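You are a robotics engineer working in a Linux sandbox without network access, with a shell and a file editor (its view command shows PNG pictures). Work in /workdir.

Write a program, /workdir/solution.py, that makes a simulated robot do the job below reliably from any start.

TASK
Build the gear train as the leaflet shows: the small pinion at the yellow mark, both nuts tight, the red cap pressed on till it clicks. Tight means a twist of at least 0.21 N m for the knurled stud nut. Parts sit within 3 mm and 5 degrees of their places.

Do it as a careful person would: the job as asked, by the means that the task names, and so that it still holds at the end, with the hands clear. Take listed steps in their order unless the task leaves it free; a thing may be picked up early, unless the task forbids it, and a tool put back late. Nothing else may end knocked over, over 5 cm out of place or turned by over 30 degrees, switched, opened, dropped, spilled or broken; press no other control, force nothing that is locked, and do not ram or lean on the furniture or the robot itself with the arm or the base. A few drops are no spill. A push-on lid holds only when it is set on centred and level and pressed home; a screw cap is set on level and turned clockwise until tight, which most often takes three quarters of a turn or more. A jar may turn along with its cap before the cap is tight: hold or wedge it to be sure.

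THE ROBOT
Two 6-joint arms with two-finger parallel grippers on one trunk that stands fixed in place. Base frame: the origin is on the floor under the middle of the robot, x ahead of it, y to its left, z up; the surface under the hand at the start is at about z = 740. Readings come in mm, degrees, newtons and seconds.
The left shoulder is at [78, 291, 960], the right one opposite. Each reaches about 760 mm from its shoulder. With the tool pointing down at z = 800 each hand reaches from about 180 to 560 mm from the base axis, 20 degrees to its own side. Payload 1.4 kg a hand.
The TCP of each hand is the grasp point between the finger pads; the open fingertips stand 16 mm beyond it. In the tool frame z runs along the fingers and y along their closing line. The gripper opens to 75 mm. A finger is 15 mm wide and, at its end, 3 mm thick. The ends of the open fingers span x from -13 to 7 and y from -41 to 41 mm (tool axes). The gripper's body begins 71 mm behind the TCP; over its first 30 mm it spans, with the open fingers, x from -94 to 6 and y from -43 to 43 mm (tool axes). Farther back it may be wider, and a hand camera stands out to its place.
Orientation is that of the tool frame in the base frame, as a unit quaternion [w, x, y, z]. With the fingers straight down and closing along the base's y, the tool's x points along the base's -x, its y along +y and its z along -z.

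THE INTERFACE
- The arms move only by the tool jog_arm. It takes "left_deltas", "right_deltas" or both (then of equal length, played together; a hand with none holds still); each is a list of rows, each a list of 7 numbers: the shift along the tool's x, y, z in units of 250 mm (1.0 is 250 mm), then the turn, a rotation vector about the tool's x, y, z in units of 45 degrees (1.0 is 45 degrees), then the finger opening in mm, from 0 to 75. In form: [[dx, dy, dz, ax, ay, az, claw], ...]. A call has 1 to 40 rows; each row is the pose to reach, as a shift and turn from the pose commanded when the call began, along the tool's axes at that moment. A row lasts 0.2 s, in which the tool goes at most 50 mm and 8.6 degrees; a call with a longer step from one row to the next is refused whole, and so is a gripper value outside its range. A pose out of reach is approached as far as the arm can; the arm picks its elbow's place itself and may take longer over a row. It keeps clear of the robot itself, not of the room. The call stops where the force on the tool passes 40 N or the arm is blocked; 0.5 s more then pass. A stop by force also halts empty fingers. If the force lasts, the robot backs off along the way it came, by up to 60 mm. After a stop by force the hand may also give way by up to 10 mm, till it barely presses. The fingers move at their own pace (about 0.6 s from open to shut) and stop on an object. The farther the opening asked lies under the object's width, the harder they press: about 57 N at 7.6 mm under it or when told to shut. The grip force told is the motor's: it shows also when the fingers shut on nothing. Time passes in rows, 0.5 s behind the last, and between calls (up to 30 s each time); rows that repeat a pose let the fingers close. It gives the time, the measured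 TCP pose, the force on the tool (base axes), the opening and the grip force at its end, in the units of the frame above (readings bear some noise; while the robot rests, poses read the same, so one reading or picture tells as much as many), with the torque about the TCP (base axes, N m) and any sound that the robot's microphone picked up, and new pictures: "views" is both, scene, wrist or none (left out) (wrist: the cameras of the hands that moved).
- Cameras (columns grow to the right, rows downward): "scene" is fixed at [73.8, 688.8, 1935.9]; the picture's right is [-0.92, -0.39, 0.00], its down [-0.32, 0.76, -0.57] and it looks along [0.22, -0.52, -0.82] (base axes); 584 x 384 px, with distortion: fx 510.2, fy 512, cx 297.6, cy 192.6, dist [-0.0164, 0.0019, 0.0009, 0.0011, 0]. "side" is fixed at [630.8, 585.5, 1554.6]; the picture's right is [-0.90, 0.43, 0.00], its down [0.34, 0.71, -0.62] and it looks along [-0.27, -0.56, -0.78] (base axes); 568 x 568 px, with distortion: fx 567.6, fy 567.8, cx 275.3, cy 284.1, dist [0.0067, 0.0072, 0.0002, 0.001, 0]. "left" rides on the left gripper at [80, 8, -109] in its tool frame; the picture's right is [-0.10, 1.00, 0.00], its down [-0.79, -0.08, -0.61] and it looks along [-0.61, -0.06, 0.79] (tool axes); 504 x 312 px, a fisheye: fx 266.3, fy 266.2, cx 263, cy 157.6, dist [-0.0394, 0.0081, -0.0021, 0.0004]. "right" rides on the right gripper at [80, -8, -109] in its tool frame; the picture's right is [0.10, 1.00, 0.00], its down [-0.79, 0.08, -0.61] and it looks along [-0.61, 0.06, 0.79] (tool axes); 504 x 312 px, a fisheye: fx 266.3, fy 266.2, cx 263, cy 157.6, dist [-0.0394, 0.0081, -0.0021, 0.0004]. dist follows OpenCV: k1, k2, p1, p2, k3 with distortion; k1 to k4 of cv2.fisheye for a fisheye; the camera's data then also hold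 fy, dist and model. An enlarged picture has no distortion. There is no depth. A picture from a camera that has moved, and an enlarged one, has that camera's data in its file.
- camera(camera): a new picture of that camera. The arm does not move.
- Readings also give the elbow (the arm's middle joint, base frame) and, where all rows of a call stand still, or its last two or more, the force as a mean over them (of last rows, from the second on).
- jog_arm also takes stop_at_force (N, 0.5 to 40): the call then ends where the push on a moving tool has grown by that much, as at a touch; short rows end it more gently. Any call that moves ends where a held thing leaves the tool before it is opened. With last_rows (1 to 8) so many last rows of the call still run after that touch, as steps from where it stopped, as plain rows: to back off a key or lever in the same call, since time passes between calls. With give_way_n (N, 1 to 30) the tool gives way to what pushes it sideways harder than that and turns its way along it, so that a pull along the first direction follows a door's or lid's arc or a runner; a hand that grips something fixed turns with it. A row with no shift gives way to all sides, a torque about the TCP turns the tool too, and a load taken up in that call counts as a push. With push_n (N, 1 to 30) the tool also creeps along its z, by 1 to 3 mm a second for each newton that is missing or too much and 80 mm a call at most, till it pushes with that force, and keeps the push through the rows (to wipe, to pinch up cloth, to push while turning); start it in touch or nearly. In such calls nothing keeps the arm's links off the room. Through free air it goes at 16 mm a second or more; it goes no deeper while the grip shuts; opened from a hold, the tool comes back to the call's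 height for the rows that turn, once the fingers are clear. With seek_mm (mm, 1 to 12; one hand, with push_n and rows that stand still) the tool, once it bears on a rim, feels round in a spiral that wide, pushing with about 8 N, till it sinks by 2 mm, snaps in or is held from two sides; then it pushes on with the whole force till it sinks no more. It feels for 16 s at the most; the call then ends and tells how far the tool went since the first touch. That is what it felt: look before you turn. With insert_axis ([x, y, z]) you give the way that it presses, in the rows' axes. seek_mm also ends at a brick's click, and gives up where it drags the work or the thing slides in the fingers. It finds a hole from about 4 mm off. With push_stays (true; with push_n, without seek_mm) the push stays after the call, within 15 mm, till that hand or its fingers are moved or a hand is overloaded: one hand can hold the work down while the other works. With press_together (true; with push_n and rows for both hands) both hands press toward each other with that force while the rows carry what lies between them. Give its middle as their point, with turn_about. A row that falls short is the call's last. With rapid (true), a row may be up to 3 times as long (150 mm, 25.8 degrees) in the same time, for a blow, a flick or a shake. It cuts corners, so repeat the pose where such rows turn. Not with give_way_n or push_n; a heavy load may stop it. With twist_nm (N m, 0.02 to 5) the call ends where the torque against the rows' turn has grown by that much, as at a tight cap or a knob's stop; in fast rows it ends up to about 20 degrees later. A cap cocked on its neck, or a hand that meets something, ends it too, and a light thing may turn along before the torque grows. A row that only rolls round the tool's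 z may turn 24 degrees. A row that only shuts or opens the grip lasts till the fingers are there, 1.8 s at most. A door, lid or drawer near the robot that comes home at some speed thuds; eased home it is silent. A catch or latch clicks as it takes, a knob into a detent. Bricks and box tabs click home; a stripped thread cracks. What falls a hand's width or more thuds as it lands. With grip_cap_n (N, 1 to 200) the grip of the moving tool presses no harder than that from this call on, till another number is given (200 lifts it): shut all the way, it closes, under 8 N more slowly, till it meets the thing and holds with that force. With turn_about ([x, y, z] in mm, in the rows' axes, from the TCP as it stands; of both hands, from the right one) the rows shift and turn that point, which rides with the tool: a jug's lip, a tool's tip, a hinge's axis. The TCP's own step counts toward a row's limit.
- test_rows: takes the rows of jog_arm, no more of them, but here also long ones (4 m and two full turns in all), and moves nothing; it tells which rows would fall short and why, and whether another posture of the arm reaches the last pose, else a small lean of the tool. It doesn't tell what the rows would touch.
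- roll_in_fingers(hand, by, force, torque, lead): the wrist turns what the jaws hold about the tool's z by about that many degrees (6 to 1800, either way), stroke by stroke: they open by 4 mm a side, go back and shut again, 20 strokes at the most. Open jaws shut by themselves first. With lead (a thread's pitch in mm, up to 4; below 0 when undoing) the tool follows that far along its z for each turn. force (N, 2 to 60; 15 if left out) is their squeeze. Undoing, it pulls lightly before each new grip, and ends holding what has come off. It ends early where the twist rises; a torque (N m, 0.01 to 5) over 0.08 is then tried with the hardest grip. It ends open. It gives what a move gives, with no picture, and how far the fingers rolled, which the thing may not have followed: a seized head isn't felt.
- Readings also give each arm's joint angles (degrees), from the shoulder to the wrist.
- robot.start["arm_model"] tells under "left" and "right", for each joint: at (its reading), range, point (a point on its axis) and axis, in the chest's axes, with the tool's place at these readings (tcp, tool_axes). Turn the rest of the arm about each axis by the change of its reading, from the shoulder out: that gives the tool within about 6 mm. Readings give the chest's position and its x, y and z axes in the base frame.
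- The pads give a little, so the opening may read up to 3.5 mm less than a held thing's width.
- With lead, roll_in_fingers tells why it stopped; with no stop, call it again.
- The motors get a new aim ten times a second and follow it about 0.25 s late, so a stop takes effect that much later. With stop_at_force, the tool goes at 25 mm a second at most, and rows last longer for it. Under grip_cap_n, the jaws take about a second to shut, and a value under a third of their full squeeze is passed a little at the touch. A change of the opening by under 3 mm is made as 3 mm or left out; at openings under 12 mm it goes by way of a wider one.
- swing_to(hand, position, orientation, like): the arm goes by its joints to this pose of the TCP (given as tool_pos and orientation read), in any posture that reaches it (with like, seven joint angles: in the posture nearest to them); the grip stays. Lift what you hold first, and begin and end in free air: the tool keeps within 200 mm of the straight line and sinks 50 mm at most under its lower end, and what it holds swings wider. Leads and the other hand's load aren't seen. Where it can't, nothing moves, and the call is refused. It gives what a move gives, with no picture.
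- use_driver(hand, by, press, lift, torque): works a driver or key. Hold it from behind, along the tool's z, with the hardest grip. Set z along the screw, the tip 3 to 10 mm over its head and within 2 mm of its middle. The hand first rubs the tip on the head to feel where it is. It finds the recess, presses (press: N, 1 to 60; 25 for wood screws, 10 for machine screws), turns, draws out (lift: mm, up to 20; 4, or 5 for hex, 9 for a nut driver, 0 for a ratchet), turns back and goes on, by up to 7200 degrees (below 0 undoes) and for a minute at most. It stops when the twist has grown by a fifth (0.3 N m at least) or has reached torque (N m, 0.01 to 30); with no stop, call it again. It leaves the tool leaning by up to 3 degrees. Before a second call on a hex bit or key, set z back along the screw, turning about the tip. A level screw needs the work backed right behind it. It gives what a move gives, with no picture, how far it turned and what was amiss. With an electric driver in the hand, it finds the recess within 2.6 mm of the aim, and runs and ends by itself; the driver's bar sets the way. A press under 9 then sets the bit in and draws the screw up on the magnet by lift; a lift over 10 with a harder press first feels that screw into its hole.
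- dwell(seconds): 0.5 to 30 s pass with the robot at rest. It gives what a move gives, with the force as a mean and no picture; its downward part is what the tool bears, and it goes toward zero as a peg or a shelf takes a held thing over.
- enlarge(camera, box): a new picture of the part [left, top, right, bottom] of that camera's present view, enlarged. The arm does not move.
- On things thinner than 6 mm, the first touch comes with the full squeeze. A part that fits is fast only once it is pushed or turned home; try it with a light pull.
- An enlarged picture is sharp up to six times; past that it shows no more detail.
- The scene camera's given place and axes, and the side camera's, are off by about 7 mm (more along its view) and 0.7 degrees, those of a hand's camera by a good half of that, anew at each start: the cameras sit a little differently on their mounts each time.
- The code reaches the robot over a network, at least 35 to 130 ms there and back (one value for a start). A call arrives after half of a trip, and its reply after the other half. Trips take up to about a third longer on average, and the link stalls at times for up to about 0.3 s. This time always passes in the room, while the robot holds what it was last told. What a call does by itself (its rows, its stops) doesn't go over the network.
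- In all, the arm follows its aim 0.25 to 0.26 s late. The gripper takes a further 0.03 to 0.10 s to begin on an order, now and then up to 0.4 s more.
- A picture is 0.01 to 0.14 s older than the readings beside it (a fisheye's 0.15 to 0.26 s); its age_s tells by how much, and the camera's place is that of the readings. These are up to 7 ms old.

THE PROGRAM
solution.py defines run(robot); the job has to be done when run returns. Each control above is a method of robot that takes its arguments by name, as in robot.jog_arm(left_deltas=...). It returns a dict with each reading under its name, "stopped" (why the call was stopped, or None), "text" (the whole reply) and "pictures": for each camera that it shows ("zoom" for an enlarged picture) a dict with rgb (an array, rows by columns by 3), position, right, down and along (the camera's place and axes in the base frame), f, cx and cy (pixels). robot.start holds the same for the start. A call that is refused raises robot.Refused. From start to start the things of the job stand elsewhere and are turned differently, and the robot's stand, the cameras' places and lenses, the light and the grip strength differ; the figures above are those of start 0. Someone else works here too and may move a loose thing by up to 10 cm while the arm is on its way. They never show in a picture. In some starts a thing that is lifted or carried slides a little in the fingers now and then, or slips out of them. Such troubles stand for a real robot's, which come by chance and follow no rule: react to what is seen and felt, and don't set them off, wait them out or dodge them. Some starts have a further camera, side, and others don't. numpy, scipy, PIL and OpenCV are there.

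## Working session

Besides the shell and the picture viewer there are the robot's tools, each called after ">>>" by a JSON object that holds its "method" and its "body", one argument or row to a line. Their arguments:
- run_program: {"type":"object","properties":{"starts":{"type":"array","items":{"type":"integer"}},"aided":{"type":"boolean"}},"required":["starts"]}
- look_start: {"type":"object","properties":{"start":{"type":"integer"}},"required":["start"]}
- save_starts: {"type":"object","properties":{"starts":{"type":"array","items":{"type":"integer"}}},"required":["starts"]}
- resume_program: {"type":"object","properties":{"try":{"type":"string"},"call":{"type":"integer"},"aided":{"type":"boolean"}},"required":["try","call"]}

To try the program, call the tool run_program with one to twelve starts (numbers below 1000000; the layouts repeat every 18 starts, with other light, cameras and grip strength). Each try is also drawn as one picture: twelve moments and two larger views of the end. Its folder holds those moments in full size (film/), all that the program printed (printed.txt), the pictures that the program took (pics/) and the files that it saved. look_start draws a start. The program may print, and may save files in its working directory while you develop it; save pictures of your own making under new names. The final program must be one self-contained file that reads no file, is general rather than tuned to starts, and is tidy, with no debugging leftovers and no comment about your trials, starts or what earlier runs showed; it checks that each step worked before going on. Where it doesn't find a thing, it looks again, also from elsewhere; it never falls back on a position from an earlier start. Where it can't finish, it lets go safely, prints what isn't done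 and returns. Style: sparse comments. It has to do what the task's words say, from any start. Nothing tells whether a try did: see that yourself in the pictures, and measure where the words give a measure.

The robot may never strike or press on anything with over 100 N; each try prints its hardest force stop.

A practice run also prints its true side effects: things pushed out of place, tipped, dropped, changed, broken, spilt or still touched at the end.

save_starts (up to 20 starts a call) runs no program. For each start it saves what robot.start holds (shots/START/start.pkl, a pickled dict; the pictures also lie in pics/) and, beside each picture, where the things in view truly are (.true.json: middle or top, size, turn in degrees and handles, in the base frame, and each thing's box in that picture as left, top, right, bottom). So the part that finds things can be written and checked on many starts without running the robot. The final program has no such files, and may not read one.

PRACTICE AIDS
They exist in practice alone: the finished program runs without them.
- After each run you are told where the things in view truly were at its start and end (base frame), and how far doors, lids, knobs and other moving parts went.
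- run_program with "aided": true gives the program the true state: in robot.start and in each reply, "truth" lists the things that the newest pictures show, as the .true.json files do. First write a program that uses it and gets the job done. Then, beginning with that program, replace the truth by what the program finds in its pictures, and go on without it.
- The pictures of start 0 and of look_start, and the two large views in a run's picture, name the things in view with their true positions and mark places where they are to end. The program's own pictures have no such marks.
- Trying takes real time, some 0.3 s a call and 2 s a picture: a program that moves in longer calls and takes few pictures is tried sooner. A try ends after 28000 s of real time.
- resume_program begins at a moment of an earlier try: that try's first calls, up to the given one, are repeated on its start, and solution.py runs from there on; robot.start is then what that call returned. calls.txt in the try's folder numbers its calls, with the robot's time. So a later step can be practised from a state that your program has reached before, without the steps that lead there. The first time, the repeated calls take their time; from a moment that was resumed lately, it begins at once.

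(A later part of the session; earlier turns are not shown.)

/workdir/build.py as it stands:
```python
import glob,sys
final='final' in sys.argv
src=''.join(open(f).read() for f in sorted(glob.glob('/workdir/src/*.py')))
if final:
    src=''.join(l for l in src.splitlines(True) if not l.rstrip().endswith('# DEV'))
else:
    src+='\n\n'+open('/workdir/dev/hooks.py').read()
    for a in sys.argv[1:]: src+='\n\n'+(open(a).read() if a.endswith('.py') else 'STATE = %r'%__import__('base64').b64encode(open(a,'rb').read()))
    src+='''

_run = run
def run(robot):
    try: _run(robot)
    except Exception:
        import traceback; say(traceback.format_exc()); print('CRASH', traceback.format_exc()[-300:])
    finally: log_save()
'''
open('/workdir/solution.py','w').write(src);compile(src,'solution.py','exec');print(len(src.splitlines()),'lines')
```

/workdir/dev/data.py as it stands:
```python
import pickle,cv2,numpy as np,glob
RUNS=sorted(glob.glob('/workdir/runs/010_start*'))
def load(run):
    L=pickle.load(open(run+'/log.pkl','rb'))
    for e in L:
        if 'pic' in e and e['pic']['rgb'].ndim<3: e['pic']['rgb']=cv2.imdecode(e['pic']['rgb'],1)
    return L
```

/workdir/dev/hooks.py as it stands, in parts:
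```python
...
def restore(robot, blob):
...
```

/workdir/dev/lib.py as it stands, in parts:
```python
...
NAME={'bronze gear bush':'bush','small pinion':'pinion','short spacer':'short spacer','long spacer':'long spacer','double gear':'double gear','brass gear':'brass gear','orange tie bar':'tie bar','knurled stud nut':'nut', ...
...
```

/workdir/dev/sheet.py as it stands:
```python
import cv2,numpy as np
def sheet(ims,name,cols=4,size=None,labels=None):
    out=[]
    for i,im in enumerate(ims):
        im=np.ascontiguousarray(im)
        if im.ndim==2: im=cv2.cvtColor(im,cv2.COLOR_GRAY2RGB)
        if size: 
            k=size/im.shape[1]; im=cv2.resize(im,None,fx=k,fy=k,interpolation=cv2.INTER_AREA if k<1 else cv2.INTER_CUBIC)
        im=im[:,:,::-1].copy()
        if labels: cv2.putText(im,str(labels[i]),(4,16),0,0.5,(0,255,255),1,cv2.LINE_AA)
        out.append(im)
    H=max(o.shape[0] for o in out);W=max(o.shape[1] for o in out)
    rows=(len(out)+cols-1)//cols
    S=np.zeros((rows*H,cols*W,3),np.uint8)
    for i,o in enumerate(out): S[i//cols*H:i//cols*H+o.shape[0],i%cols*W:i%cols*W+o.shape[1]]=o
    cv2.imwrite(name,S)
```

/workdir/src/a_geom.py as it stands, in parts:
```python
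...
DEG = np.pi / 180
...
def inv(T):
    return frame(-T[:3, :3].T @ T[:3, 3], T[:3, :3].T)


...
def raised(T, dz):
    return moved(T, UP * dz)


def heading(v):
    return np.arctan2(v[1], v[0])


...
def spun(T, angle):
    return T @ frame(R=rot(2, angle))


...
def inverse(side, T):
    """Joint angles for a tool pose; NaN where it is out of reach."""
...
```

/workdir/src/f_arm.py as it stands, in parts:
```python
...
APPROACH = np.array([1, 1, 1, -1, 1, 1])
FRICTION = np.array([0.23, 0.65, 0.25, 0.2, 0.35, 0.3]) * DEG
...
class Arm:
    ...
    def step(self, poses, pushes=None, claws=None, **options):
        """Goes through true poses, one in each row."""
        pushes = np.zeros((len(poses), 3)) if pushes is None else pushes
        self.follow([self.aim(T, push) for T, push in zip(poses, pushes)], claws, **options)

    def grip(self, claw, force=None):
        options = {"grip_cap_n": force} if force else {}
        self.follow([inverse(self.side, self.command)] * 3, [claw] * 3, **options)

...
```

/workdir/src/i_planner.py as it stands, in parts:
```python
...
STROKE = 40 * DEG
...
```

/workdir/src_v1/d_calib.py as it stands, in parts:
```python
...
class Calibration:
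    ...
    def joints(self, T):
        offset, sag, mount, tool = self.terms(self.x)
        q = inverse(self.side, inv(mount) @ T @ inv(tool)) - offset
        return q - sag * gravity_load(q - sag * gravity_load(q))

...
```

```bash
cd /workdir && awk '/PLAN nut/{f=1} f' runs/017_start19/trace.txt | grep -v regrip | cut -c1-175 | awk 'NR<14 || (NR>28 && NR<75) || NR>100'
```

```text
  422 c221 p83 PLAN nut 3.12 left [-10.76  33.99 112.96  21.28  -2.85  -1.5 ] [-39.7   29.15 100.39  38.66  -0.92   5.03]
  434 c224 p84 loose nut 0.24 0.89 [-0.05 -0.12 -1.23] -1.23 [-0.23 -0.13  0.24]
  436 c225 p84 at grasp [1.58 1.51 0.41] [-0.5  0.3  1.3]
  438 c226 p84 gripped 26.50 42.00 [1.52 1.75 0.83]
  444 c229 p85 held nut 0.22 0.93 [0.2  0.04 0.31] [ 0.17  0.12 -0.05] 26.50
  444 c230 p86 plate 0.79 327 [ 0.26 -0.65 -0.46] [0.05 0.07 0.07]
  444 c230 p86 off [0.09 1.39 0.56] [-0.05 -0.04] 0.16 miss [-0.71  0.95 -0.32] [ 0.32  0.74  0.33 -0.42  0.37  0.37]
  447 c232 p87 held nut 0.22 0.92 [ 0.07 -0.04 -0.  ] [ 0.07  0.11 -0.02] 26.50
  447 c233 p88 plate 0.85 266 [ 0.15 -0.03  0.29] [-0.05 -0.07 -0.03]
  447 c233 p88 off [-1.96  0.85 -2.94] [ 0.63 -0.02] 0.09 miss [2.43 0.57 2.1 ] [ 0.27  0.63  0.19 -0.39  0.38  0.35]
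  450 c235 p89 held nut 0.22 0.92 [ 0.   -0.   -0.02] [ 0.01 -0.   -0.  ] 26.50
  450 c236 p90 plate 0.76 356 [-0.42  0.03 -0.24] [0.04 0.08 0.05]
  450 c236 p90 off [1.71 0.14 1.69] [-0.42  0.15] 0.08 miss [-1.61  0.24 -1.06] [ 0.24  0.7   0.25 -0.34  0.33  0.39]
  543 c259 p92    nut stroke 9 h 6.2 [-0.15  0.8   0.27] spin -39.6 tq 0.05 f [-1.5  0.   2.1] j7lag 0.67 26.90 16.90
  552 c261 p92    nut stroke 10 h 5.8 [0.22 0.12 1.  ] spin -39.5 tq 0.02 f [-2.   0.5  2.1] j7lag 0.74 27.50 16.50
  562 c263 p92    nut stroke 11 h 5.5 [ 0.43 -0.18  0.18] spin -39.7 tq 0.06 f [-0.9  0.3  3. ] j7lag 0.68 27.20 16.30
  571 c265 p92    nut stroke 12 h 5.2 [ 0.84 -0.9  -0.03] spin -39.6 tq 0.04 f [-1.3  0.5  2.6] j7lag 0.71 26.90 16.20
  581 c267 p92    nut stroke 13 h 4.8 [-0.9   1.24 -0.83] spin -39.9 tq 0.00 f [-1.8  1.8  0.9] j7lag 0.29 27.50 16.40
  591 c269 p92    nut stroke 14 h 4.5 [ 1.08 -1.17 -0.56] spin -39.9 tq 0.02 f [-1.6  0.2  1.5] j7lag 0.45 26.90 16.70
  600 c271 p92    nut stroke 15 h 4.2 [ 0.76 -0.34 -1.37] spin -39.5 tq 0.04 f [-1.6  0.6  1.3] j7lag 0.91 27.50 16.40
  610 c273 p92    nut stroke 16 h 3.8 [ 0.45 -0.02 -1.55] spin -39.5 tq 0.02 f [-1.5  1.6  2.5] j7lag 0.72 27.20 15.90
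  620 c275 p92    nut stroke 17 h 3.5 [-0.83  1.06 -2.42] spin -39.5 tq 0.04 f [-1.6  0.8  0.4] j7lag 0.76 26.90 16.10
  629 c277 p92    nut stroke 18 h 3.2 [ 1.1  -0.61 -1.4 ] spin -39.9 tq 0.01 f [-2.4  0.3  0.6] j7lag 0.33 27.20 16.70
  638 c279 p92    nut stroke 19 h 2.8 [-0.31  0.62 -2.07] spin -39.7 tq -0.01 f [-0.4  0.5  0.9] j7lag 0.62 27.20 16.40
  648 c281 p92    nut stroke 20 h 2.5 [ 0.67 -0.41 -2.61] spin -39.9 tq 0.04 f [-0.3  0.6  2. ] j7lag 0.50 26.90 16.30
  658 c283 p92    nut stroke 21 h 2.2 [ 0.2   0.37 -3.8 ] spin -39.6 tq 0.07 f [-1.   0.7  1. ] j7lag 0.63 27.50 16.30
  668 c285 p92    nut stroke 22 h 1.8 [-1.53  2.3  -4.33] spin -39.5 tq 0.04 f [-0.3  0.5  2.2] j7lag 0.54 27.20 16.10
  677 c287 p92    nut stroke 23 h 1.5 [-2.22  2.59 -5.53] spin -39.7 tq 0.00 f [-1.5  0.8  1. ] j7lag 0.44 27.20 16.10
  686 c289 p92    nut stroke 24 h 1.2 [ 0.44 -0.05 -2.99] spin -40.0 tq -0.01 f [-0.5  0.1  0.5] j7lag 0.32 27.20 16.00
  696 c291 p92    nut stroke 25 h 0.8 [-0.16  0.4  -2.92] spin -39.8 tq 0.00 f [-2.2 -0.2  2.6] j7lag 0.45 26.90 16.10
  706 c293 p92    nut stroke 26 h 0.5 [-1.2   1.53 -4.78] spin -39.3 tq 0.07 f [-0.4  0.8  1.7] j7lag 0.86 27.20 16.70
  715 c295 p92    nut stroke 27 h 0.2 [-1.02  1.42 -3.9 ] spin -39.0 tq 0.17 f [-2.4  1.2  1.5] j7lag 1.17 26.90 16.30
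  725 c297 p92    nut stroke 28 h 0.0 [-5.33  6.03 -6.2 ] spin -39.3 tq 0.03 f [-1.2  1.3  1.7] j7lag 0.62 26.90 15.90
  735 c299 p92    nut stroke 29 h 0.0 [-1.47  1.81 -5.49] spin -39.0 tq 0.10 f [-1.6  0.9  1.1] j7lag 1.11 27.50 18.70
  744 c301 p92    nut stroke 30 h 0.0 [-3.42  3.33 -5.49] spin -38.7 tq 0.15 f [-2.8  1.1  1.5] j7lag 1.41 27.50 19.10
  755 c303 p92    nut stroke 31 h 0.0 [-7.55  7.08 -6.03] spin -38.5 tq 0.14 f [-1.2  1.7  2. ] j7lag 1.31 26.90 15.90
  764 c305 p92    nut stroke 32 h 0.0 [-0.02  0.3  -4.02] spin -38.7 tq 0.17 f [-1.2  1.   0.9] j7lag 1.51 27.20 19.40
  773 c307 p92    nut stroke 33 h 0.0 [-4.44  4.63 -5.99] spin -38.5 tq 0.19 f [-0.2  1.4  2.6] j7lag 1.44 27.20 17.80
  779 c308 p92 checkpoint 308
  781 c309 p92    nut slow [-3.12 -2.13 -4.16] spin 35.7 tq 0.11 f [-0.3 -1.8  1. ] j7lag 1.04 26.90 16.30
  782 c310 p92    nut slow [-3.62 -1.44 -4.45] spin 31.6 tq 0.27 f [-0.2  0.   1. ] j7lag 1.90 26.90 16.60
  784 c311 p92    nut slow [-3.56 -0.87 -4.12] spin 26.7 tq 0.28 f [ 0.5 -1.2  0.2] j7lag 1.96 27.20 18.70
  785 c312 p92    nut slow [-3.64 -0.77 -4.15] spin 21.2 tq 0.18 f [ 1.3 -2.   2.5] j7lag 1.51 27.50 19.50
  786 c313 p92    nut slow [-2.4  -0.   -4.36] spin 15.7 tq 0.15 f [-0.4 -2.   0.1] j7lag 0.94 27.20 19.60
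  787 c314 p92    nut slow [-1.16  0.37 -4.32] spin 10.5 tq 0.06 f [ 0.3 -1.8  1.1] j7lag 0.79 27.20 18.50
  788 c315 p92    nut slow [-2.54  0.33 -4.36] spin 5.8 tq 0.10 f [-0.3 -0.8  2.2] j7lag 1.04 26.90 16.40
  789 c316 p92    nut slow [-3.01  0.31 -4.35] spin 1.7 tq 0.22 f [ 0.9 -2.1  1.5] j7lag 1.92 26.90 15.90
  794 c321 p94 plate 0.80 245 [0.28 0.18 0.54] [-0.1  -0.16 -0.04]
  794 c321 p94 SEATED nut 0.23 0.93 [-0.41  0.12  0.33] [-0.06  0.03] 0.00
  794 c321 p94 PLAN nut 3.62 left [-17.61  53.25  76.47  38.4   -0.91   5.64] [-49.47  44.54  74.37  49.15  -0.49   6.46]
  800 c323 p95 loose nut 0.24 0.90 [-0.33 -0.77 -1.64] -1.64 [-0.04 -0.19  0.38]
  805 c325 p95 at grasp [-1.01  0.23 -3.81] [-0.3  0.2  2.2]
  807 c326 p95 gripped 26.90 40.50 [-0.89 -0.74 -3.09]
  814 c329 p96 held nut 0.20 0.91 [0.11 0.14 0.11] [-0.08  0.25  0.02] 26.90
  814 c330 p97 plate 0.82 218 [-0.61 -0.85  0.07] [-0.05  0.1  -0.03]
  814 c330 p97 off [-2.1   0.14 -1.43] [0.48 0.32] -0.16 miss [0.42 0.95 1.09] [ 0.26  0.6   0.37 -0.3   0.32  0.2 ]
  817 c332 p98 held nut 0.21 0.91 [-0.02  0.01  0.02] [-0.03 -0.02  0.01] 26.90
  817 c333 p99 plate 0.83 199 [-0.13 -0.1   0.21] [0.12 0.04 0.06]
  817 c333 p99 off [-0.75 -1.76 -2.19] [0.01 0.3 ] 0.12 miss [ 2.03 -0.1   1.56] [ 0.24  0.52  0.3  -0.36  0.31  0.28]
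 1004 c376 p101    nut stroke 18 h 3.2 [ 0.22  0.09 -4.45] spin -40.2 tq 0.06 f [-2.7  1.   0.2] j7lag 0.10 26.90 16.40
 1013 c378 p101    nut stroke 19 h 2.8 [-0.49 -0.13 -4.5 ] spin -39.6 tq 0.04 f [-2.8  1.8  1. ] j7lag 0.69 27.20 16.30
 1023 c380 p101    nut stroke 20 h 2.5 [-0.29 -0.2  -5.88] spin -40.0 tq 0.03 f [-2.2  1.4  0.4] j7lag 0.30 27.20 16.20
 1032 c382 p101    nut stroke 21 h 2.2 [ 0.19  0.1  -5.93] spin -39.9 tq 0.07 f [-2.9  2.5 -0.7] j7lag 0.47 26.90 17.40
 1042 c384 p101    nut stroke 22 h 1.8 [ 0.36  0.13 -6.35] spin -39.9 tq 0.05 f [-1.3  2.3  0.1] j7lag 0.53 27.20 16.70
 1051 c386 p101    nut stroke 23 h 1.5 [ 0.89  0.66 -4.78] spin -40.1 tq 0.04 f [-1.6  1.1  1.2] j7lag 0.30 26.90 16.40
 1060 c388 p101    nut stroke 24 h 1.2 [ 0.54  0.24 -5.05] spin -39.7 tq 0.06 f [-1.3  0.5  1. ] j7lag 0.71 26.90 16.20
 1070 c390 p101    nut stroke 25 h 0.8 [-1.19 -0.71 -8.24] spin -39.9 tq 0.06 f [-1.2  1.6 -0.8] j7lag 0.37 27.50 16.50
 1079 c392 p101    nut stroke 26 h 0.5 [ 0.78  0.43 -5.47] spin -40.2 tq 0.02 f [-1.7  1.6  1. ] j7lag 0.24 26.90 16.50
 1089 c394 p101    nut stroke 27 h 0.2 [ 0.18  0.29 -5.42] spin -39.4 tq 0.11 f [-2.   1.1  0.9] j7lag 0.99 26.90 16.50
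 1098 c396 p101    nut stroke 28 h 0.0 [-0.18  0.06 -8.38] spin -39.3 tq 0.12 f [-2.6  1.8  0.1] j7lag 1.16 27.20 18.00
 1108 c398 p101    nut stroke 29 h 0.0 [-0.33 -0.08 -8.2 ] spin -39.1 tq 0.15 f [-2.   0.5  0.3] j7lag 1.23 27.20 17.90
 1117 c400 p101    nut stroke 30 h 0.0 [ 0.29  0.32 -8.1 ] spin -39.3 tq 0.08 f [-2.5  0.8  0.8] j7lag 1.04 27.20 18.00
 1127 c402 p101    nut stroke 31 h 0.0 [-0.01 -0.12 -7.15] spin -39.4 tq 0.14 f [-2.5  0.9  0.2] j7lag 0.98 27.20 18.00
 1136 c404 p101    nut stroke 32 h 0.0 [-0.2  -0.14 -8.17] spin -39.5 tq 0.14 f [-2.7  1.5  0.1] j7lag 0.80 27.20 17.90
 1146 c406 p101    nut stroke 33 h 0.0 [-0.11  0.15 -7.19] spin -39.4 tq 0.11 f [-0.8  1.  -0.1] j7lag 0.95 27.20 19.00
 1155 c408 p101    nut stroke 34 h 0.0 [-0.09  0.07 -7.14] spin -39.2 tq 0.17 f [-1.7  1.3  0.1] j7lag 1.14 27.20 18.10
 1165 c410 p101    nut stroke 35 h 0.0 [ 0.26  0.31 -8.24] spin -39.4 tq 0.13 f [-1.   1.   0.8] j7lag 0.93 27.20 18.30
 1174 c412 p101    nut stroke 36 h 0.0 [-0.38 -0.1  -7.19] spin -39.1 tq 0.12 f [-1.8  0.   0.3] j7lag 1.21 27.20 18.90
 1184 c414 p101    nut stroke 37 h 0.0 [ 0.45  0.34 -7.47] spin -39.4 tq 0.12 f [-1.5  0.3  0.3] j7lag 0.99 27.20 18.40
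 1193 c416 p101    nut stroke 38 h 0.0 [ 0.81  0.52 -8.06] spin -39.5 tq 0.11 f [-1.5  1.   0. ] j7lag 0.92 27.20 17.80
 1203 c418 p101    nut stroke 39 h 0.0 [ 0.3  -0.16 -6.75] spin -39.2 tq 0.14 f [-2.1  1.2 -0.1] j7lag 1.16 27.20 17.90
 1209 c419 p101 checkpoint 419
 1211 c420 p101    nut slow [ 0.9  -1.97 -5.58] spin 36.0 tq 0.16 f [ 0.5 -2.6  1. ] j7lag 1.32 26.90 16.60
 1212 c421 p101    nut slow [ 0.42 -0.76 -5.52] spin 31.2 tq 0.20 f [ 1.4 -2.3  1.3] j7lag 1.46 26.90 16.80
 1213 c422 p101    nut slow [ 0.18  0.3  -5.47] spin 26.4 tq 0.17 f [ 1.  -2.5  0.7] j7lag 1.66 27.20 18.50
 1214 c423 p101    nut slow [ 0.05  1.06 -5.34] spin 21.4 tq 0.13 f [ 1.6 -3.4  0. ] j7lag 1.56 27.20 18.50
 1215 c424 p101    nut slow [ 0.14  0.52 -5.25] spin 15.7 tq 0.11 f [ 0.1 -1.7  0.2] j7lag 0.99 27.20 17.30
 1217 c425 p101    nut slow [ 0.44  1.58 -5.31] spin 10.5 tq 0.07 f [-0.8 -1.9 -1.1] j7lag 0.78 26.90 16.30
 1219 c426 p101    nut slow [ 0.65  2.39 -5.37] spin 6.2 tq 0.24 f [-0.5 -1.5  1. ] j7lag 1.47 26.50 16.60
 1220 c427 p101    nut slow [ 1.06  3.03 -5.33] spin 1.8 tq 0.26 f [-0.2 -1.9  0.6] j7lag 2.11 26.90 17.50
 1224 c432 p103 plate 0.83 231 [0.58 0.31 0.47] [ 0.05 -0.08 -0.11]
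 1224 c432 p103 SEATED nut 0.23 0.87 [-0.26 -0.5   0.49] [-0.05 -0.1 ] -0.00
 1224 c432 p103 PLAN cap 3.76 right [13.05 43.88 95.97 26.81 -1.37  3.46] [44.15 34.24 93.49 38.88 -2.72 -0.73]
 1235 c435 p104 loose cap 0.25 0.78 [ 0.37 -0.79 -0.63] -0.63 [-0.6   1.05 -0.4 ]
 1243 c438 p104 at grasp [-0.64  0.95 -1.07] [0.6 0.4 1.1]
 1246 c439 p104 gripped 17.70 20.90 [0.34 0.08 1.24]
 1252 c442 p105 held cap 0.17 0.98 [-0.65  0.18 -0.1 ] [-0.02  0.27  0.01] 17.70
 1252 c443 p106 plate 0.76 185 [0.9  0.69 0.18] [-0.3   0.68 -0.3 ]
 1252 c443 p106 off [-1.46  0.15  0.88] [-0.52  0.37] 0.15 miss [-0.29  0.18 -0.78] [ 0.25  0.66  0.4  -0.4   0.29  0.38]
 1256 c445 p107 held cap 0.19 0.97 [ 0.05 -0.02 -0.03] [-0.01  0.08  0.  ] 17.70
 1256 c446 p108 plate 0.73 175 [-0.29  0.01 -0.05] [ 0.02  0.04 -0.09]
 1256 c446 p108 off [-0.85 -0.79 -1.46] [0.   0.15] -0.05 miss [ 1.59 -0.17  1.16] [ 0.24  0.74  0.09 -0.16  0.22  0.32]
 1259 c448 p109 held cap 0.18 0.98 [-0.07  0.01  0.09] [-0.01 -0.04  0.  ] 17.70
 1259 c449 p110 plate 0.72 206 [-0.32  0.18  0.07] [0.07 0.01 0.05]
 1259 c449 p110 off [ 0.95 -0.62  0.13] [-0.12 -0.13] 0.05 miss [-0.41 -0.7  -0.15] [ 0.32  0.78  0.05 -0.08  0.31  0.42]
 1262 c451 p111 held cap 0.18 0.98 [ 0.08 -0.   -0.11] [-0.01  0.03  0.  ] 17.70
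 1262 c452 p112 plate 0.76 188 [ 0.25 -0.09  0.28] [ 0.    0.02 -0.01]
 1262 c452 p112 off [-0.94  0.28 -0.13] [ 0.1  -0.01] 0.06 miss [ 0.46  0.33 -0.2 ] [ 0.31  0.8   0.03 -0.12  0.34  0.42]
 1262 c452 p112    at [-0.94  0.28 13.97] [ 0.1  -0.01] [-0.1 -1.4  0.9]
 1264 c453 p112    at [1.27 0.64 5.66] [-0.    0.09] [ 0.7 -0.5  4.3]
 1264 c453 p112 checkpoint 453
 1264 c453 p112    at [1.27 0.64 5.66] [-0.    0.09] [ 0.7 -0.5  4.3]
 1265 c454 p112 cap 4 17.70
 1265 c454 p112    at [ 0.06 -0.21  0.61] [0.11 0.33] [ 0.2 -0.8  3.2]
 1266 c455 p112 cap 6 17.70
 1266 c455 p112    at [-0.06 -0.27  0.31] [0.11 0.33] [0.7 0.1 4.3]
 1268 c456 p112 cap 9 17.70
 1268 c456 p112    at [-0.01 -0.21 -0.09] [0.11 0.44] [ 0.6 -0.6  8.5]
 1269 c457 p112   reply right None ['heard: snap']
 1269 c457 p112 cap 12 17.70
 1269 c457 p112    at [ 0.12 -0.52 -1.3 ] [0.12 0.56] [ 1.3 -0.3 10.8]
 1271 c458 p112 cap 16 17.70
 1271 c458 p112    at [-0.19 -0.72 -1.92] [0.22 0.56] [ 0.  -0.1 13.2]
 1272 c459 p112 cap 20 17.70
 1272 c459 p112    at [ 0.   -2.21 -3.84] [0.34 0.77] [-1.  -0.9 16.7]
 1273 c460 p112 cap 25 17.70
 1273 c460 p112    at [-1.36 -2.36 -5.1 ] [0.56 1.01] [ 0.2 -0.2 22.3]
 1275 c461 p112 cap 30 17.70
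 1275 c461 p112    at [-3.73 -3.58 -9.68] [1.24 1.34] [ 0.  -0.1 26.6]
 1276 c462 p112 cap 35 17.70
 1276 c462 p112    at [ -4.19  -4.2  -10.9 ] [1.36 1.46] [ 1.5  0.6 30.3]
 1278 c463 p112    at [ 0.73 -0.38 -1.78] [0.01 0.3 ] [1.6 1.  5.6]
 1282 c468 p114 plate 0.76 199 [0.1  0.41 0.56] [ 0.17 -0.11 -0.07]
 1282 c468 p114 SEATED cap 0.24 0.87 [-0.63 -0.09  0.69] [0.38 0.16] -0.00
```

```bash
cd /workdir && awk '/PLAN nut/{f++} f==2' runs/017_start35/trace.txt | cut -c1-200 | head -30; awk '/PLAN nut/{f++} f==1' runs/017_start35/trace.txt | cut -c1-200 | tail -22
```

```text
  906 c368 p117 PLAN nut 4.01 left [-28.1   66.93  49.54  41.73   2.12   1.51] [-35.45  29.16 100.43  28.87   3.34   4.76]
  913 c370 p118 loose nut 0.26 0.82 [-0.26 -2.13 -0.01] -0.01 [ 0.44 -0.17  0.27]
  922 c373 p118 at grasp [-0.21  2.15 -0.85] [-1.  -0.6  0.4]
  924 c374 p118 gripped 26.40 40.50 [ 0.04  2.04 -0.62]
  929 c377 p119 held nut 0.21 0.95 [ 0.24 -0.1   1.13] [ 0.04 -0.28 -0.01] 26.40
  929 c378 p120 plate 0.75 307 [-0.68  0.27 -0.34] [ 0.12  0.05 -0.04]
  929 c378 p120 off [ 0.08  1.   -0.99] [-0.24  0.09] -0.11 miss [ 1.04  0.6  -0.32] [ 0.33  0.95  0.11 -0.16  0.41  0.36]
  932 c380 p121 held nut 0.22 0.95 [-0.   -0.01 -0.01] [ 0.02  0.01 -0.01] 26.40
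  932 c381 p122 plate 0.68 319 [ 0.06 -0.09  0.22] [-0.03 -0.04  0.08]
  932 c381 p122 off [-0.   -0.18 -0.97] [ 0.05 -0.06] -0.05 miss [ 0.18 -0.25  0.78] [ 0.36  0.91  0.08 -0.09  0.45  0.4 ]
  932 c381 p122    at [-0.   -0.18 18.13] [ 0.05 -0.06] [-0.1 -0.4  1.2]
  934 c382 p122    at [ 0.22 -0.54 16.82] [-0.06 -0.05] [-0.6 -0.3 10.4]
  934 c382 p122 WRIGGLE 3.00
  944 c384 p122    at [14.8  -4.94 17.28] [-2.43  1.27] [ 0.2 -0.4  7.9]
  948 c387 p123 held nut 0.19 0.94 [ 0.65  0.06 -0.54] [-0.11  2.41  0.04] 26.40
  948 c388 p124 plate 0.71 326 [-0.45  0.21 -0.11] [ 0.17 -0.08  0.16]
  948 c388 p124 off [0.62 1.34 0.42] [ 2.08 -1.28] -0.08 miss [-0.16  0.93 -0.15] [ 0.29  0.85  0.2  -0.2   0.42  0.38]
  951 c390 p125 held nut 0.21 0.96 [ 0.09  0.01 -0.1 ] [-0.02  0.12  0.01] 26.40
  951 c391 p126 plate 0.70 317 [ 0.08 -0.42 -0.02] [-0.14  0.02 -0.09]
  951 c391 p126 off [ 0.31 -0.31 -0.23] [ 0.06 -0.28] 0.22 miss [-0.63 -0.18  0.73] [ 0.33  0.76  0.28 -0.18  0.49  0.47]
  951 c391 p126    at [ 0.31 -0.31 18.87] [ 0.06 -0.28] [ 0.4 -0.5  0.1]
  953 c392 p126    at [ 0.74 -0.23 17.35] [-0.29  0.51] [-1.3  1.1 10.8]
  953 c392 p126 WRIGGLE 3.00
  962 c394 p126    at [11.43 -3.54 17.24] [-2.07  1.41] [-1.1  1.7  7.6]
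  966 c397 p127 held nut 0.20 0.97 [ 0.3   0.01 -0.17] [-0.06  1.64  0.02] 26.40
  966 c398 p128 plate 0.74 313 [-0.79  0.02 -0.19] [0.02 0.1  0.03]
  966 c398 p128 off [-0.19  1.18 -0.7 ] [ 1.33 -1.12] -0.18 miss [1.18 0.34 0.48] [ 0.31  0.74  0.22 -0.19  0.5   0.36]
  969 c400 p129 held nut 0.21 0.96 [ 0.02 -0.   -0.03] [-0.01  0.03  0.  ] 26.40
  969 c401 p130 plate 0.68 333 [ 0.32 -0.17  0.16] [ 0.04 -0.02  0.09]
  969 c401 p130 off [-0.28 -0.64  0.27] [-0.16  0.15] -0.07 miss [-0.5  -0.7  -0.24] [ 0.36  0.82  0.13 -0.06  0.51  0.42]
  749 c315 p102    nut stroke 25 h 0.8 [-1.56  3.54 -5.88] spin -39.5 tq 0.04 f [-0.1  0.3 -0.9] j7lag 0.60 27.30 16.60
  755 c316 p102    nut regrip [-7.86 -0.6  -5.41] spin 39.3 tq -0.03 f [-1.  -0.4  0.4] j7lag -0.21 27.30 15.50
  758 c317 p102    nut stroke 26 h 0.5 [-2.7   6.81 -6.64] spin -39.5 tq 0.03 f [-2.4  1.1  0.8] j7lag 0.51 27.00 17.40
  764 c318 p102    nut regrip [-19.34  -1.33  -9.28] spin 38.8 tq -0.06 f [-2.9 -0.1 -0.3] j7lag -0.31 26.10 16.00
  768 c319 p102    nut stroke 27 h 0.2 [ -7.11  15.17 -10.71] spin -38.9 tq 0.03 f [-1.9  3.3 -0.2] j7lag 0.60 26.10 16.60
  774 c320 p102    nut regrip [-4.15 -0.29 -5.26] spin 39.5 tq 0.02 f [-0.6  1.2  0.2] j7lag -0.15 27.60 16.30
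  777 c321 p102    nut stroke 28 h 0.0 [-3.1   5.83 -6.15] spin -38.8 tq 0.14 f [-2.6  0.9  1.8] j7lag 1.14 27.30 17.60
  783 c322 p102    nut regrip [-7.58 -0.76 -5.51] spin 39.6 tq 0.02 f [-1.8  0.5  0.2] j7lag -0.00 26.70 17.20
  787 c323 p102    nut stroke 29 h 0.0 [-6.93 15.33 -6.71] spin -38.9 tq 0.00 f [-1.8  3.   1.5] j7lag 0.42 23.70 15.80
  793 c324 p102    nut regrip [-10.8   -0.76  -6.57] spin 39.2 tq -0.03 f [-0.3 -0.6  0. ] j7lag -0.22 26.70 15.90
  796 c325 p102    nut stroke 30 h 0.0 [-8.81 20.97 -6.83] spin -38.6 tq 0.02 f [-2.2  4.2  1.4] j7lag 0.46 16.50 15.40
  802 c326 p102    nut regrip [-9.21 -0.61 -5.58] spin 39.3 tq -0.08 f [-1.  -0.2  0.5] j7lag -0.15 27.30 16.40
  806 c327 p102    nut stroke 31 h 0.0 [-9.11 20.55 -6.83] spin -38.7 tq -0.03 f [-2.1  5.1  1.7] j7lag 0.31 16.20 16.60
  812 c328 p102    nut regrip [-4.98 -0.7  -5.36] spin 39.3 tq -0.03 f [-1.7  1.6  1.1] j7lag -0.31 27.30 17.30
  816 c329 p102    nut stroke 32 h 0.0 [-4.62  7.8  -6.41] spin -38.6 tq 0.19 f [-0.9  0.4  1.9] j7lag 1.29 26.70 16.50
  822 c330 p102    nut regrip [-19.59  -1.17 -10.58] spin 39.0 tq -0.02 f [-3.5  0.8  0.5] j7lag -0.10 25.50 17.30
  822 c330 p102 checkpoint 330
  823 c331 p102    nut slow [-20.18  -0.15 -10.35] spin 35.4 tq 0.13 f [-2.7  0.   0.2] j7lag 1.31 25.50 16.40
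  825 c332 p102    nut slow [-21.66   1.85 -10.18] spin 30.3 tq 0.11 f [-1.7 -1.   1.1] j7lag 1.12 25.20 17.30
  826 c333 p102   reply left stopped in row 3 (left hand): the held thing left the tool; the commanded pose is now the measured one ['stopped in row 3 (left hand): the held thing left the tool; the co
  826 c333 p102 SETBACK stopped in row 3 (left hand): the held thing left the tool; the commanded pose is now the measured one
  906 c368 p117 survey 2 nut 548,39 0.27; cap 510,-228 0.23;
```

```bash
cd /workdir && ls runs/017_start31/*.pkl runs/017_start19/state*; grep -n "checkpoint\|nut stroke 2[5-9]\|nut stroke 30" runs/017_start31/trace.txt | cut -c1-170 | tail -16; cat > dev/x4.py <<'E'
def run(robot):
    b, m = restore(robot, STATE); arm, seat, held = m['arm'], m['seat'], m['held']
    def tool(h, a): return spun(raised(seat, h), a) @ inv(held)
    def state(tag):
        off = inv(seat) @ arm.pose @ held
        print(tag, off[:3, 3], 'spin %.1f' % (heading(off[:, 0]) / DEG), 'tq', arm.torque, 'f', arm.force, 'j7lag %.2f' % ((inverse(arm.side, arm.command) - arm.q)[5] / DEG), arm.opening, arm.reply[arm.name + '_grasp_force'], [l for l in arm.reply['text'].split('\n') if 'heard' in l])
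    arm.grip(40); arm.lag = arm.lag - APPROACH * FRICTION
    for k in range(3):
        arm.step([tool(1, a) for a in np.r_[np.linspace(STROKE, 0, 7), np.linspace(0, STROKE, 7), STROKE, STROKE]]); state('open')
        arm.lag = arm.lag + 0.7 * (arm.calibration.joints(tool(1, STROKE)) - arm.q)
    arm.grip(0, 200); state('shut')
    def nuts(): print([(t['centre'], t['yaw']) for t in robot.camera(camera='scene')['truth'] if 'nut' in t['name'] or 'quad' in t['name']])
    nuts()
    for k, a in enumerate(np.arange(37, -10, -3) * DEG):
        arm.step([tool(1, a)] * 3); state('slow %.0f' % (a / DEG))
        if k % 2: nuts()
    arm.grip(40); nuts()
E
```

```text
runs/017_start19/state_108.pkl
runs/017_start19/state_133.pkl
runs/017_start19/state_156.pkl
runs/017_start19/state_177.pkl
runs/017_start19/state_200.pkl
runs/017_start19/state_216.pkl
runs/017_start19/state_240.pkl
runs/017_start19/state_308.pkl
runs/017_start19/state_339.pkl
runs/017_start19/state_41.pkl
runs/017_start19/state_419.pkl
runs/017_start19/state_453.pkl
runs/017_start19/state_68.pkl
runs/017_start19/state_88.pkl
runs/017_start31/log.pkl
runs/017_start31/state_120.pkl
runs/017_start31/state_145.pkl
runs/017_start31/state_173.pkl
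runs/017_start31/state_207.pkl
runs/017_start31/state_237.pkl
runs/017_start31/state_263.pkl
runs/017_start31/state_325.pkl
runs/017_start31/state_351.pkl
runs/017_start31/state_38.pkl
runs/017_start31/state_407.pkl
runs/017_start31/state_443.pkl
runs/017_start31/state_57.pkl
runs/017_start31/state_76.pkl
runs/017_start31/state_95.pkl
163:  411 c207 p72 checkpoint 207
192:  462 c237 p85 checkpoint 237
213:  507 c263 p96 checkpoint 263
264:  745 c314 p96    nut stroke 25 h 0.8 [-0.55 -2.71 -2.67] spin -39.6 tq 0.07 f [-2.4 -0.1  1.3] j7lag 0.64 27.50 16.20
266:  755 c316 p96    nut stroke 26 h 0.5 [-0.37 -2.4  -2.47] spin -39.3 tq 0.09 f [-1.9  0.   1.9] j7lag 0.96 26.80 16.50
268:  764 c318 p96    nut stroke 27 h 0.2 [-0.41 -2.7  -2.67] spin -39.4 tq 0.10 f [-1.6  0.   2.3] j7lag 0.84 27.50 16.00
270:  774 c320 p96    nut stroke 28 h 0.0 [-0.51 -6.85 -3.6 ] spin -38.7 tq 0.17 f [-1.6  2.   2.4] j7lag 1.25 27.30 17.80
272:  783 c322 p96    nut stroke 29 h 0.0 [-0.92 -5.63 -3.6 ] spin -38.6 tq 0.17 f [-3.   0.2  2.6] j7lag 1.47 27.30 17.30
274:  793 c324 p96    nut stroke 30 h 0.0 [-1.13 -6.58 -3.71] spin -38.4 tq 0.21 f [-1.9  0.7  2.2] j7lag 1.70 27.10 16.30
276:  798 c325 p96 checkpoint 325
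299:  838 c351 p103 checkpoint 351
350: 1077 c402 p103    nut stroke 25 h 0.8 [ 0.41 -0.1  -4.5 ] spin -40.0 tq 0.07 f [-1.7  0.   0.6] j7lag 0.33 27.50 16.40
352: 1087 c404 p103    nut stroke 26 h 0.5 [ 0.46 -0.35 -4.51] spin -40.0 tq 0.05 f [-2.4 -0.3  1.1] j7lag 0.40 27.10 16.70
354: 1097 c406 p103    nut stroke 27 h 0.2 [ 2.58 -2.89 -4.6 ] spin -39.0 tq 0.19 f [-0.8  1.3  0.9] j7lag 1.50 26.60 16.70
356: 1103 c407 p103 checkpoint 407
388: 1155 c443 p116 checkpoint 443
```

```bash
cd /workdir && python build.py dev/x4.py runs/017_start31/state_325.pkl
```

```text
1564 lines
```

>>> {"method": "resume_program", "body": {
  "try": "017_start31",
  "call": 325,
  "aided": true
}}

```text
start 31: the program ran to its end; ended at 833 s after 32 calls; force stops 0; side effects: none; picture: runs/018_start31/film.png
truly, at the start (base frame, mm): bronze gear bush middle [460.0, 288.0, 761.0], turned 150.0 degrees; bronze gear bush middle [253.0, 132.0, 761.0], turned 161.0 degrees; bronze gear bush middle [224.0, 203.0, 761.0], turned 115.0 degrees; small pinion middle [343.0, 291.0, 746.0], turned 161.0 degrees; short spacer middle [450.0, 234.0, 746.0], turned 137.0 degrees; long spacer middle [435.0, 375.0, 752.0], turned -13.0 degrees; double gear middle [318.0, -107.0, 758.0], turned 176.0 degrees; brass gear middle [279.0, -222.0, 752.0], turned -58.0 degrees; orange tie bar middle [493.0, -36.0, 745.0], turned -79.0 degrees; knurled stud nut middle [532.0, 236.0, 749.0], turned 9.0 degrees; knurled stud nut middle [562.0, 358.0, 749.0], turned -108.0 degrees; red dust cap middle [407.0, -118.0, 748.0], turned -2.0 degrees; green gear quadrant middle [355.0, 100.0, 784.0], turned -90.0 degrees; leaflet middle [699.0, 80.0, 873.0], turned -98.0 degrees
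truly, at the end (base frame, mm): bronze gear bush middle [355.0, 152.0, 783.0], turned 125.0 degrees; bronze gear bush middle [355.0, 100.0, 783.0], turned -168.0 degrees; bronze gear bush middle [355.0, 48.0, 783.0], turned 160.0 degrees; small pinion middle [355.0, 152.0, 772.0], turned 162.0 degrees; short spacer middle [355.0, 48.0, 772.0], turned 104.0 degrees; long spacer middle [355.0, 152.0, 790.0], turned -78.0 degrees; double gear middle [355.0, 100.0, 784.0], turned -167.0 degrees; brass gear middle [355.0, 48.0, 791.0], turned -20.0 degrees; orange tie bar middle [355.0, 100.0, 809.0], turned -91.0 degrees; knurled stud nut middle [532.0, 236.0, 749.0], turned 9.0 degrees; knurled stud nut middle [355.0, 152.0, 823.0], turned -162.0 degrees; red dust cap middle [407.0, -118.0, 748.0], turned -2.0 degrees; green gear quadrant middle [355.0, 100.0, 784.0], turned -90.0 degrees; leaflet middle [699.0, 80.0, 873.0], turned -98.0 degrees
[-1.7  1.2 -0.2] j7lag -0.65 39.6 0.1 []
shut [0.52 0.32 2.48] spin 40.0 tq -0.01 f [-2.1  0.7 -0.1] j7lag -0.26 26.8 54.9 []
[([532.0, 236.0, 749.0], 9.0), ([355.0, 152.0, 823.0], -160.0), ([355.0, 100.0, 784.0], -90.0)]
slow 37 [0.11 0.26 2.48] spin 39.4 tq 0.24 f [-2.2  0.7 -0.7] j7lag 1.86 26.8 54.8 []
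slow 34 [-1.13  0.71  2.49] spin 36.3 tq 0.22 f [-0.6 -0.5  1.1] j7lag 1.63 26.6 55.4 []
[([532.0, 236.0, 749.0], 9.0), ([355.0, 152.0, 823.0], -160.0), ([355.0, 100.0, 784.0], -90.0)]
slow 31 [-1.24  1.01  2.59] spin 33.1 tq 0.18 f [ 0.8 -0.8  1.3] j7lag 1.48 26.4 55.1 []
slow 28 [-1.39  1.55  2.59] spin 30.4 tq 0.24 f [-1.  -1.1  1.9] j7lag 1.82 26.4 55.4 []
[([532.0, 236.0, 749.0], 9.0), ([355.0, 152.0, 823.0], -160.0), ([355.0, 100.0, 784.0], -90.0)]
slow 25 [-1.73  2.13  2.49] spin 28.0 tq 0.28 f [ 0.2 -1.6  2.2] j7lag 2.35 26.2 54.5 []
slow 22 [-1.65  2.63  2.59] spin 25.9 tq 0.45 f [ 1.6 -1.   2.7] j7lag 3.33 26.2 55.2 []
[([532.0, 236.0, 749.0], 9.0), ([355.0, 152.0, 823.0], -161.0), ([355.0, 100.0, 784.0], -90.0)]
slow 19 [-2.21  3.07  2.61] spin 23.5 tq 0.56 f [ 1.4 -2.   1.8] j7lag 3.79 26.2 54.7 []
slow 16 [-1.91  3.86  2.6 ] spin 20.8 tq 0.61 f [ 2.1 -1.7  0.2] j7lag 4.21 26.4 55.0 []
[([532.0, 236.0, 749.0], 9.0), ([355.0, 152.0, 823.0], -161.0), ([355.0, 100.0, 784.0], -90.0)]
slow 13 [-1.86  3.99  2.59] spin 17.4 tq 0.55 f [-0.1 -2.5  0.7] j7lag 3.74 26.6 55.1 []
slow 10 [-1.81  4.35  2.59] spin 14.0 tq 0.49 f [ 0.7 -2.   2.3] j7lag 3.34 26.8 54.6 []
[([532.0, 236.0, 749.0], 9.0), ([355.0, 152.0, 823.0], -162.0), ([355.0, 100.0, 784.0], -90.0)]
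slow 7 [-1.36  4.84  2.59] spin 10.5 tq 0.44 f [ 1.2 -1.8  1.4] j7lag 2.92 26.8 54.7 []
slow 4 [-1.57  5.02  2.59] spin 7.3 tq 0.35 f [ 0.9 -1.1  0.8] j7lag 2.76 26.8 55.0 []
[([532.0, 236.0, 749.0], 9.0), ([355.0, 152.0, 823.0], -162.0), ([355.0, 100.0, 784.0], -90.0)]
slow 1 [-1.62  5.32  2.49] spin 3.0 tq 0.16 f [ 0.9 -0.9  1. ] j7lag 1.46 26.6 55.1 []
slow -2 [-1.71  5.73  2.41] spin 0.0 tq 0.12 f [ 1.7 -1.3  2. ] j7lag 1.51 26.4 55.3 []
[([532.0, 236.0, 749.0], 9.0), ([355.0, 152.0, 823.0], -162.0), ([355.0, 100.0, 784.0], -90.0)]
slow -5 [-1.    5.65  2.4 ] spin -2.6 tq 0.2 f [ 0.2 -0.6  1.1] j7lag 1.98 26.2 55.4 []
slow -8 [-1.06  5.94  2.41] spin -4.8 tq 0.36 f [ 1.5 -2.4  1.1] j7lag 2.79 26.0 55.3 []
[([532.0, 236.0, 749.0], 9.0), ([355.0, 152.0, 823.0], -162.0), ([355.0, 100.0, 784.0], -90.0)]
[([532.0, 236.0, 749.0], 9.0), ([355.0, 152.0, 823.0], -162.0), ([355.0, 100.0, 784.0], -90.0)]
```

```bash
cd /workdir && cat > dev/t34.py <<'E'
from lib import *
import json
for k in range(18):
    seen={}
    for f in glob.glob(f'/workdir/shots/{k}/pics/*.true.json'):
        for t in json.load(open(f))['things']: seen[t['name'],tuple(t['centre'])]=t
    th=list(seen.values())
    print(k,[(t['name'],t['centre'],t.get('size'),t['yaw']) for t in th if t['name'] not in NAME])
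E
python dev/t34.py | cut -c1-250; grep -h "leaflet middle" -r runs/*/printed.txt | head -2; ls shots/3/pics
```

```text
0 [('green gear quadrant', [405.0, -50.0, 784.0], [230.0, 104.0, 88.0], -90.0)]
1 [('green gear quadrant', [355.0, 0.0, 784.0], [230.0, 104.0, 88.0], -90.0)]
2 [('green gear quadrant', [455.0, 0.0, 784.0], [230.0, 104.0, 88.0], -90.0)]
3 [('green gear quadrant', [305.0, -100.0, 784.0], [230.0, 104.0, 88.0], -90.0), ('leaflet', [657.0, -73.0, 873.0], [420.0, 193.0, 265.0], -95.0)]
4 [('green gear quadrant', [405.0, -50.0, 784.0], [230.0, 104.0, 88.0], -90.0)]
5 [('green gear quadrant', [355.0, 0.0, 784.0], [230.0, 104.0, 88.0], -90.0), ('leaflet', [706.0, 20.0, 873.0], [420.0, 193.0, 265.0], -100.0)]
6 [('green gear quadrant', [405.0, 0.0, 784.0], [230.0, 104.0, 88.0], -90.0), ('leaflet', [699.0, -73.0, 873.0], [420.0, 193.0, 265.0], -98.0)]
7 [('green gear quadrant', [405.0, -50.0, 784.0], [230.0, 104.0, 88.0], -90.0), ('leaflet', [685.0, -61.0, 873.0], [420.0, 193.0, 265.0], -91.0)]
8 [('green gear quadrant', [355.0, -50.0, 784.0], [230.0, 104.0, 88.0], -90.0), ('leaflet', [667.0, -134.0, 873.0], [420.0, 193.0, 265.0], -92.0)]
9 [('green gear quadrant', [355.0, -100.0, 784.0], [230.0, 104.0, 88.0], -90.0)]
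10 [('green gear quadrant', [405.0, -100.0, 784.0], [230.0, 104.0, 88.0], -90.0)]
11 [('green gear quadrant', [505.0, -50.0, 784.0], [230.0, 104.0, 88.0], -90.0)]
12 [('green gear quadrant', [455.0, 50.0, 784.0], [230.0, 104.0, 88.0], -90.0)]
13 [('green gear quadrant', [355.0, 100.0, 784.0], [230.0, 104.0, 88.0], -90.0)]
14 [('green gear quadrant', [405.0, 100.0, 784.0], [230.0, 104.0, 88.0], -90.0)]
15 [('green gear quadrant', [405.0, -50.0, 784.0], [230.0, 104.0, 88.0], -90.0)]
16 [('green gear quadrant', [455.0, -50.0, 784.0], [230.0, 104.0, 88.0], -90.0)]
17 [('green gear quadrant', [405.0, 0.0, 784.0], [230.0, 104.0, 88.0], -90.0), ('leaflet', [727.0, -114.0, 873.0], [420.0, 193.0, 265.0], -92.0)]
000_left.json
000_left.png
000_left.true.json
000_right.json
000_right.png
000_right.true.json
000_scene.json
000_scene.png
000_scene.true.json
000_side.json
000_side.png
000_side.true.json
```

```bash
cd /workdir && python - <<'E'
import sys;sys.path.insert(0,'dev')
from lib import *
ims=[cv2.cvtColor(cv2.imread(f'shots/{k}/pics/000_scene.png'),cv2.COLOR_BGR2RGB) for k in (0,1,2,3,5,7,8,11,13,14,16,17)]
sheet(ims,'/workdir/pics/a.png',3,labels=[0,1,2,3,5,7,8,11,13,14,16,17])
E
```

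```text
(no output)
```

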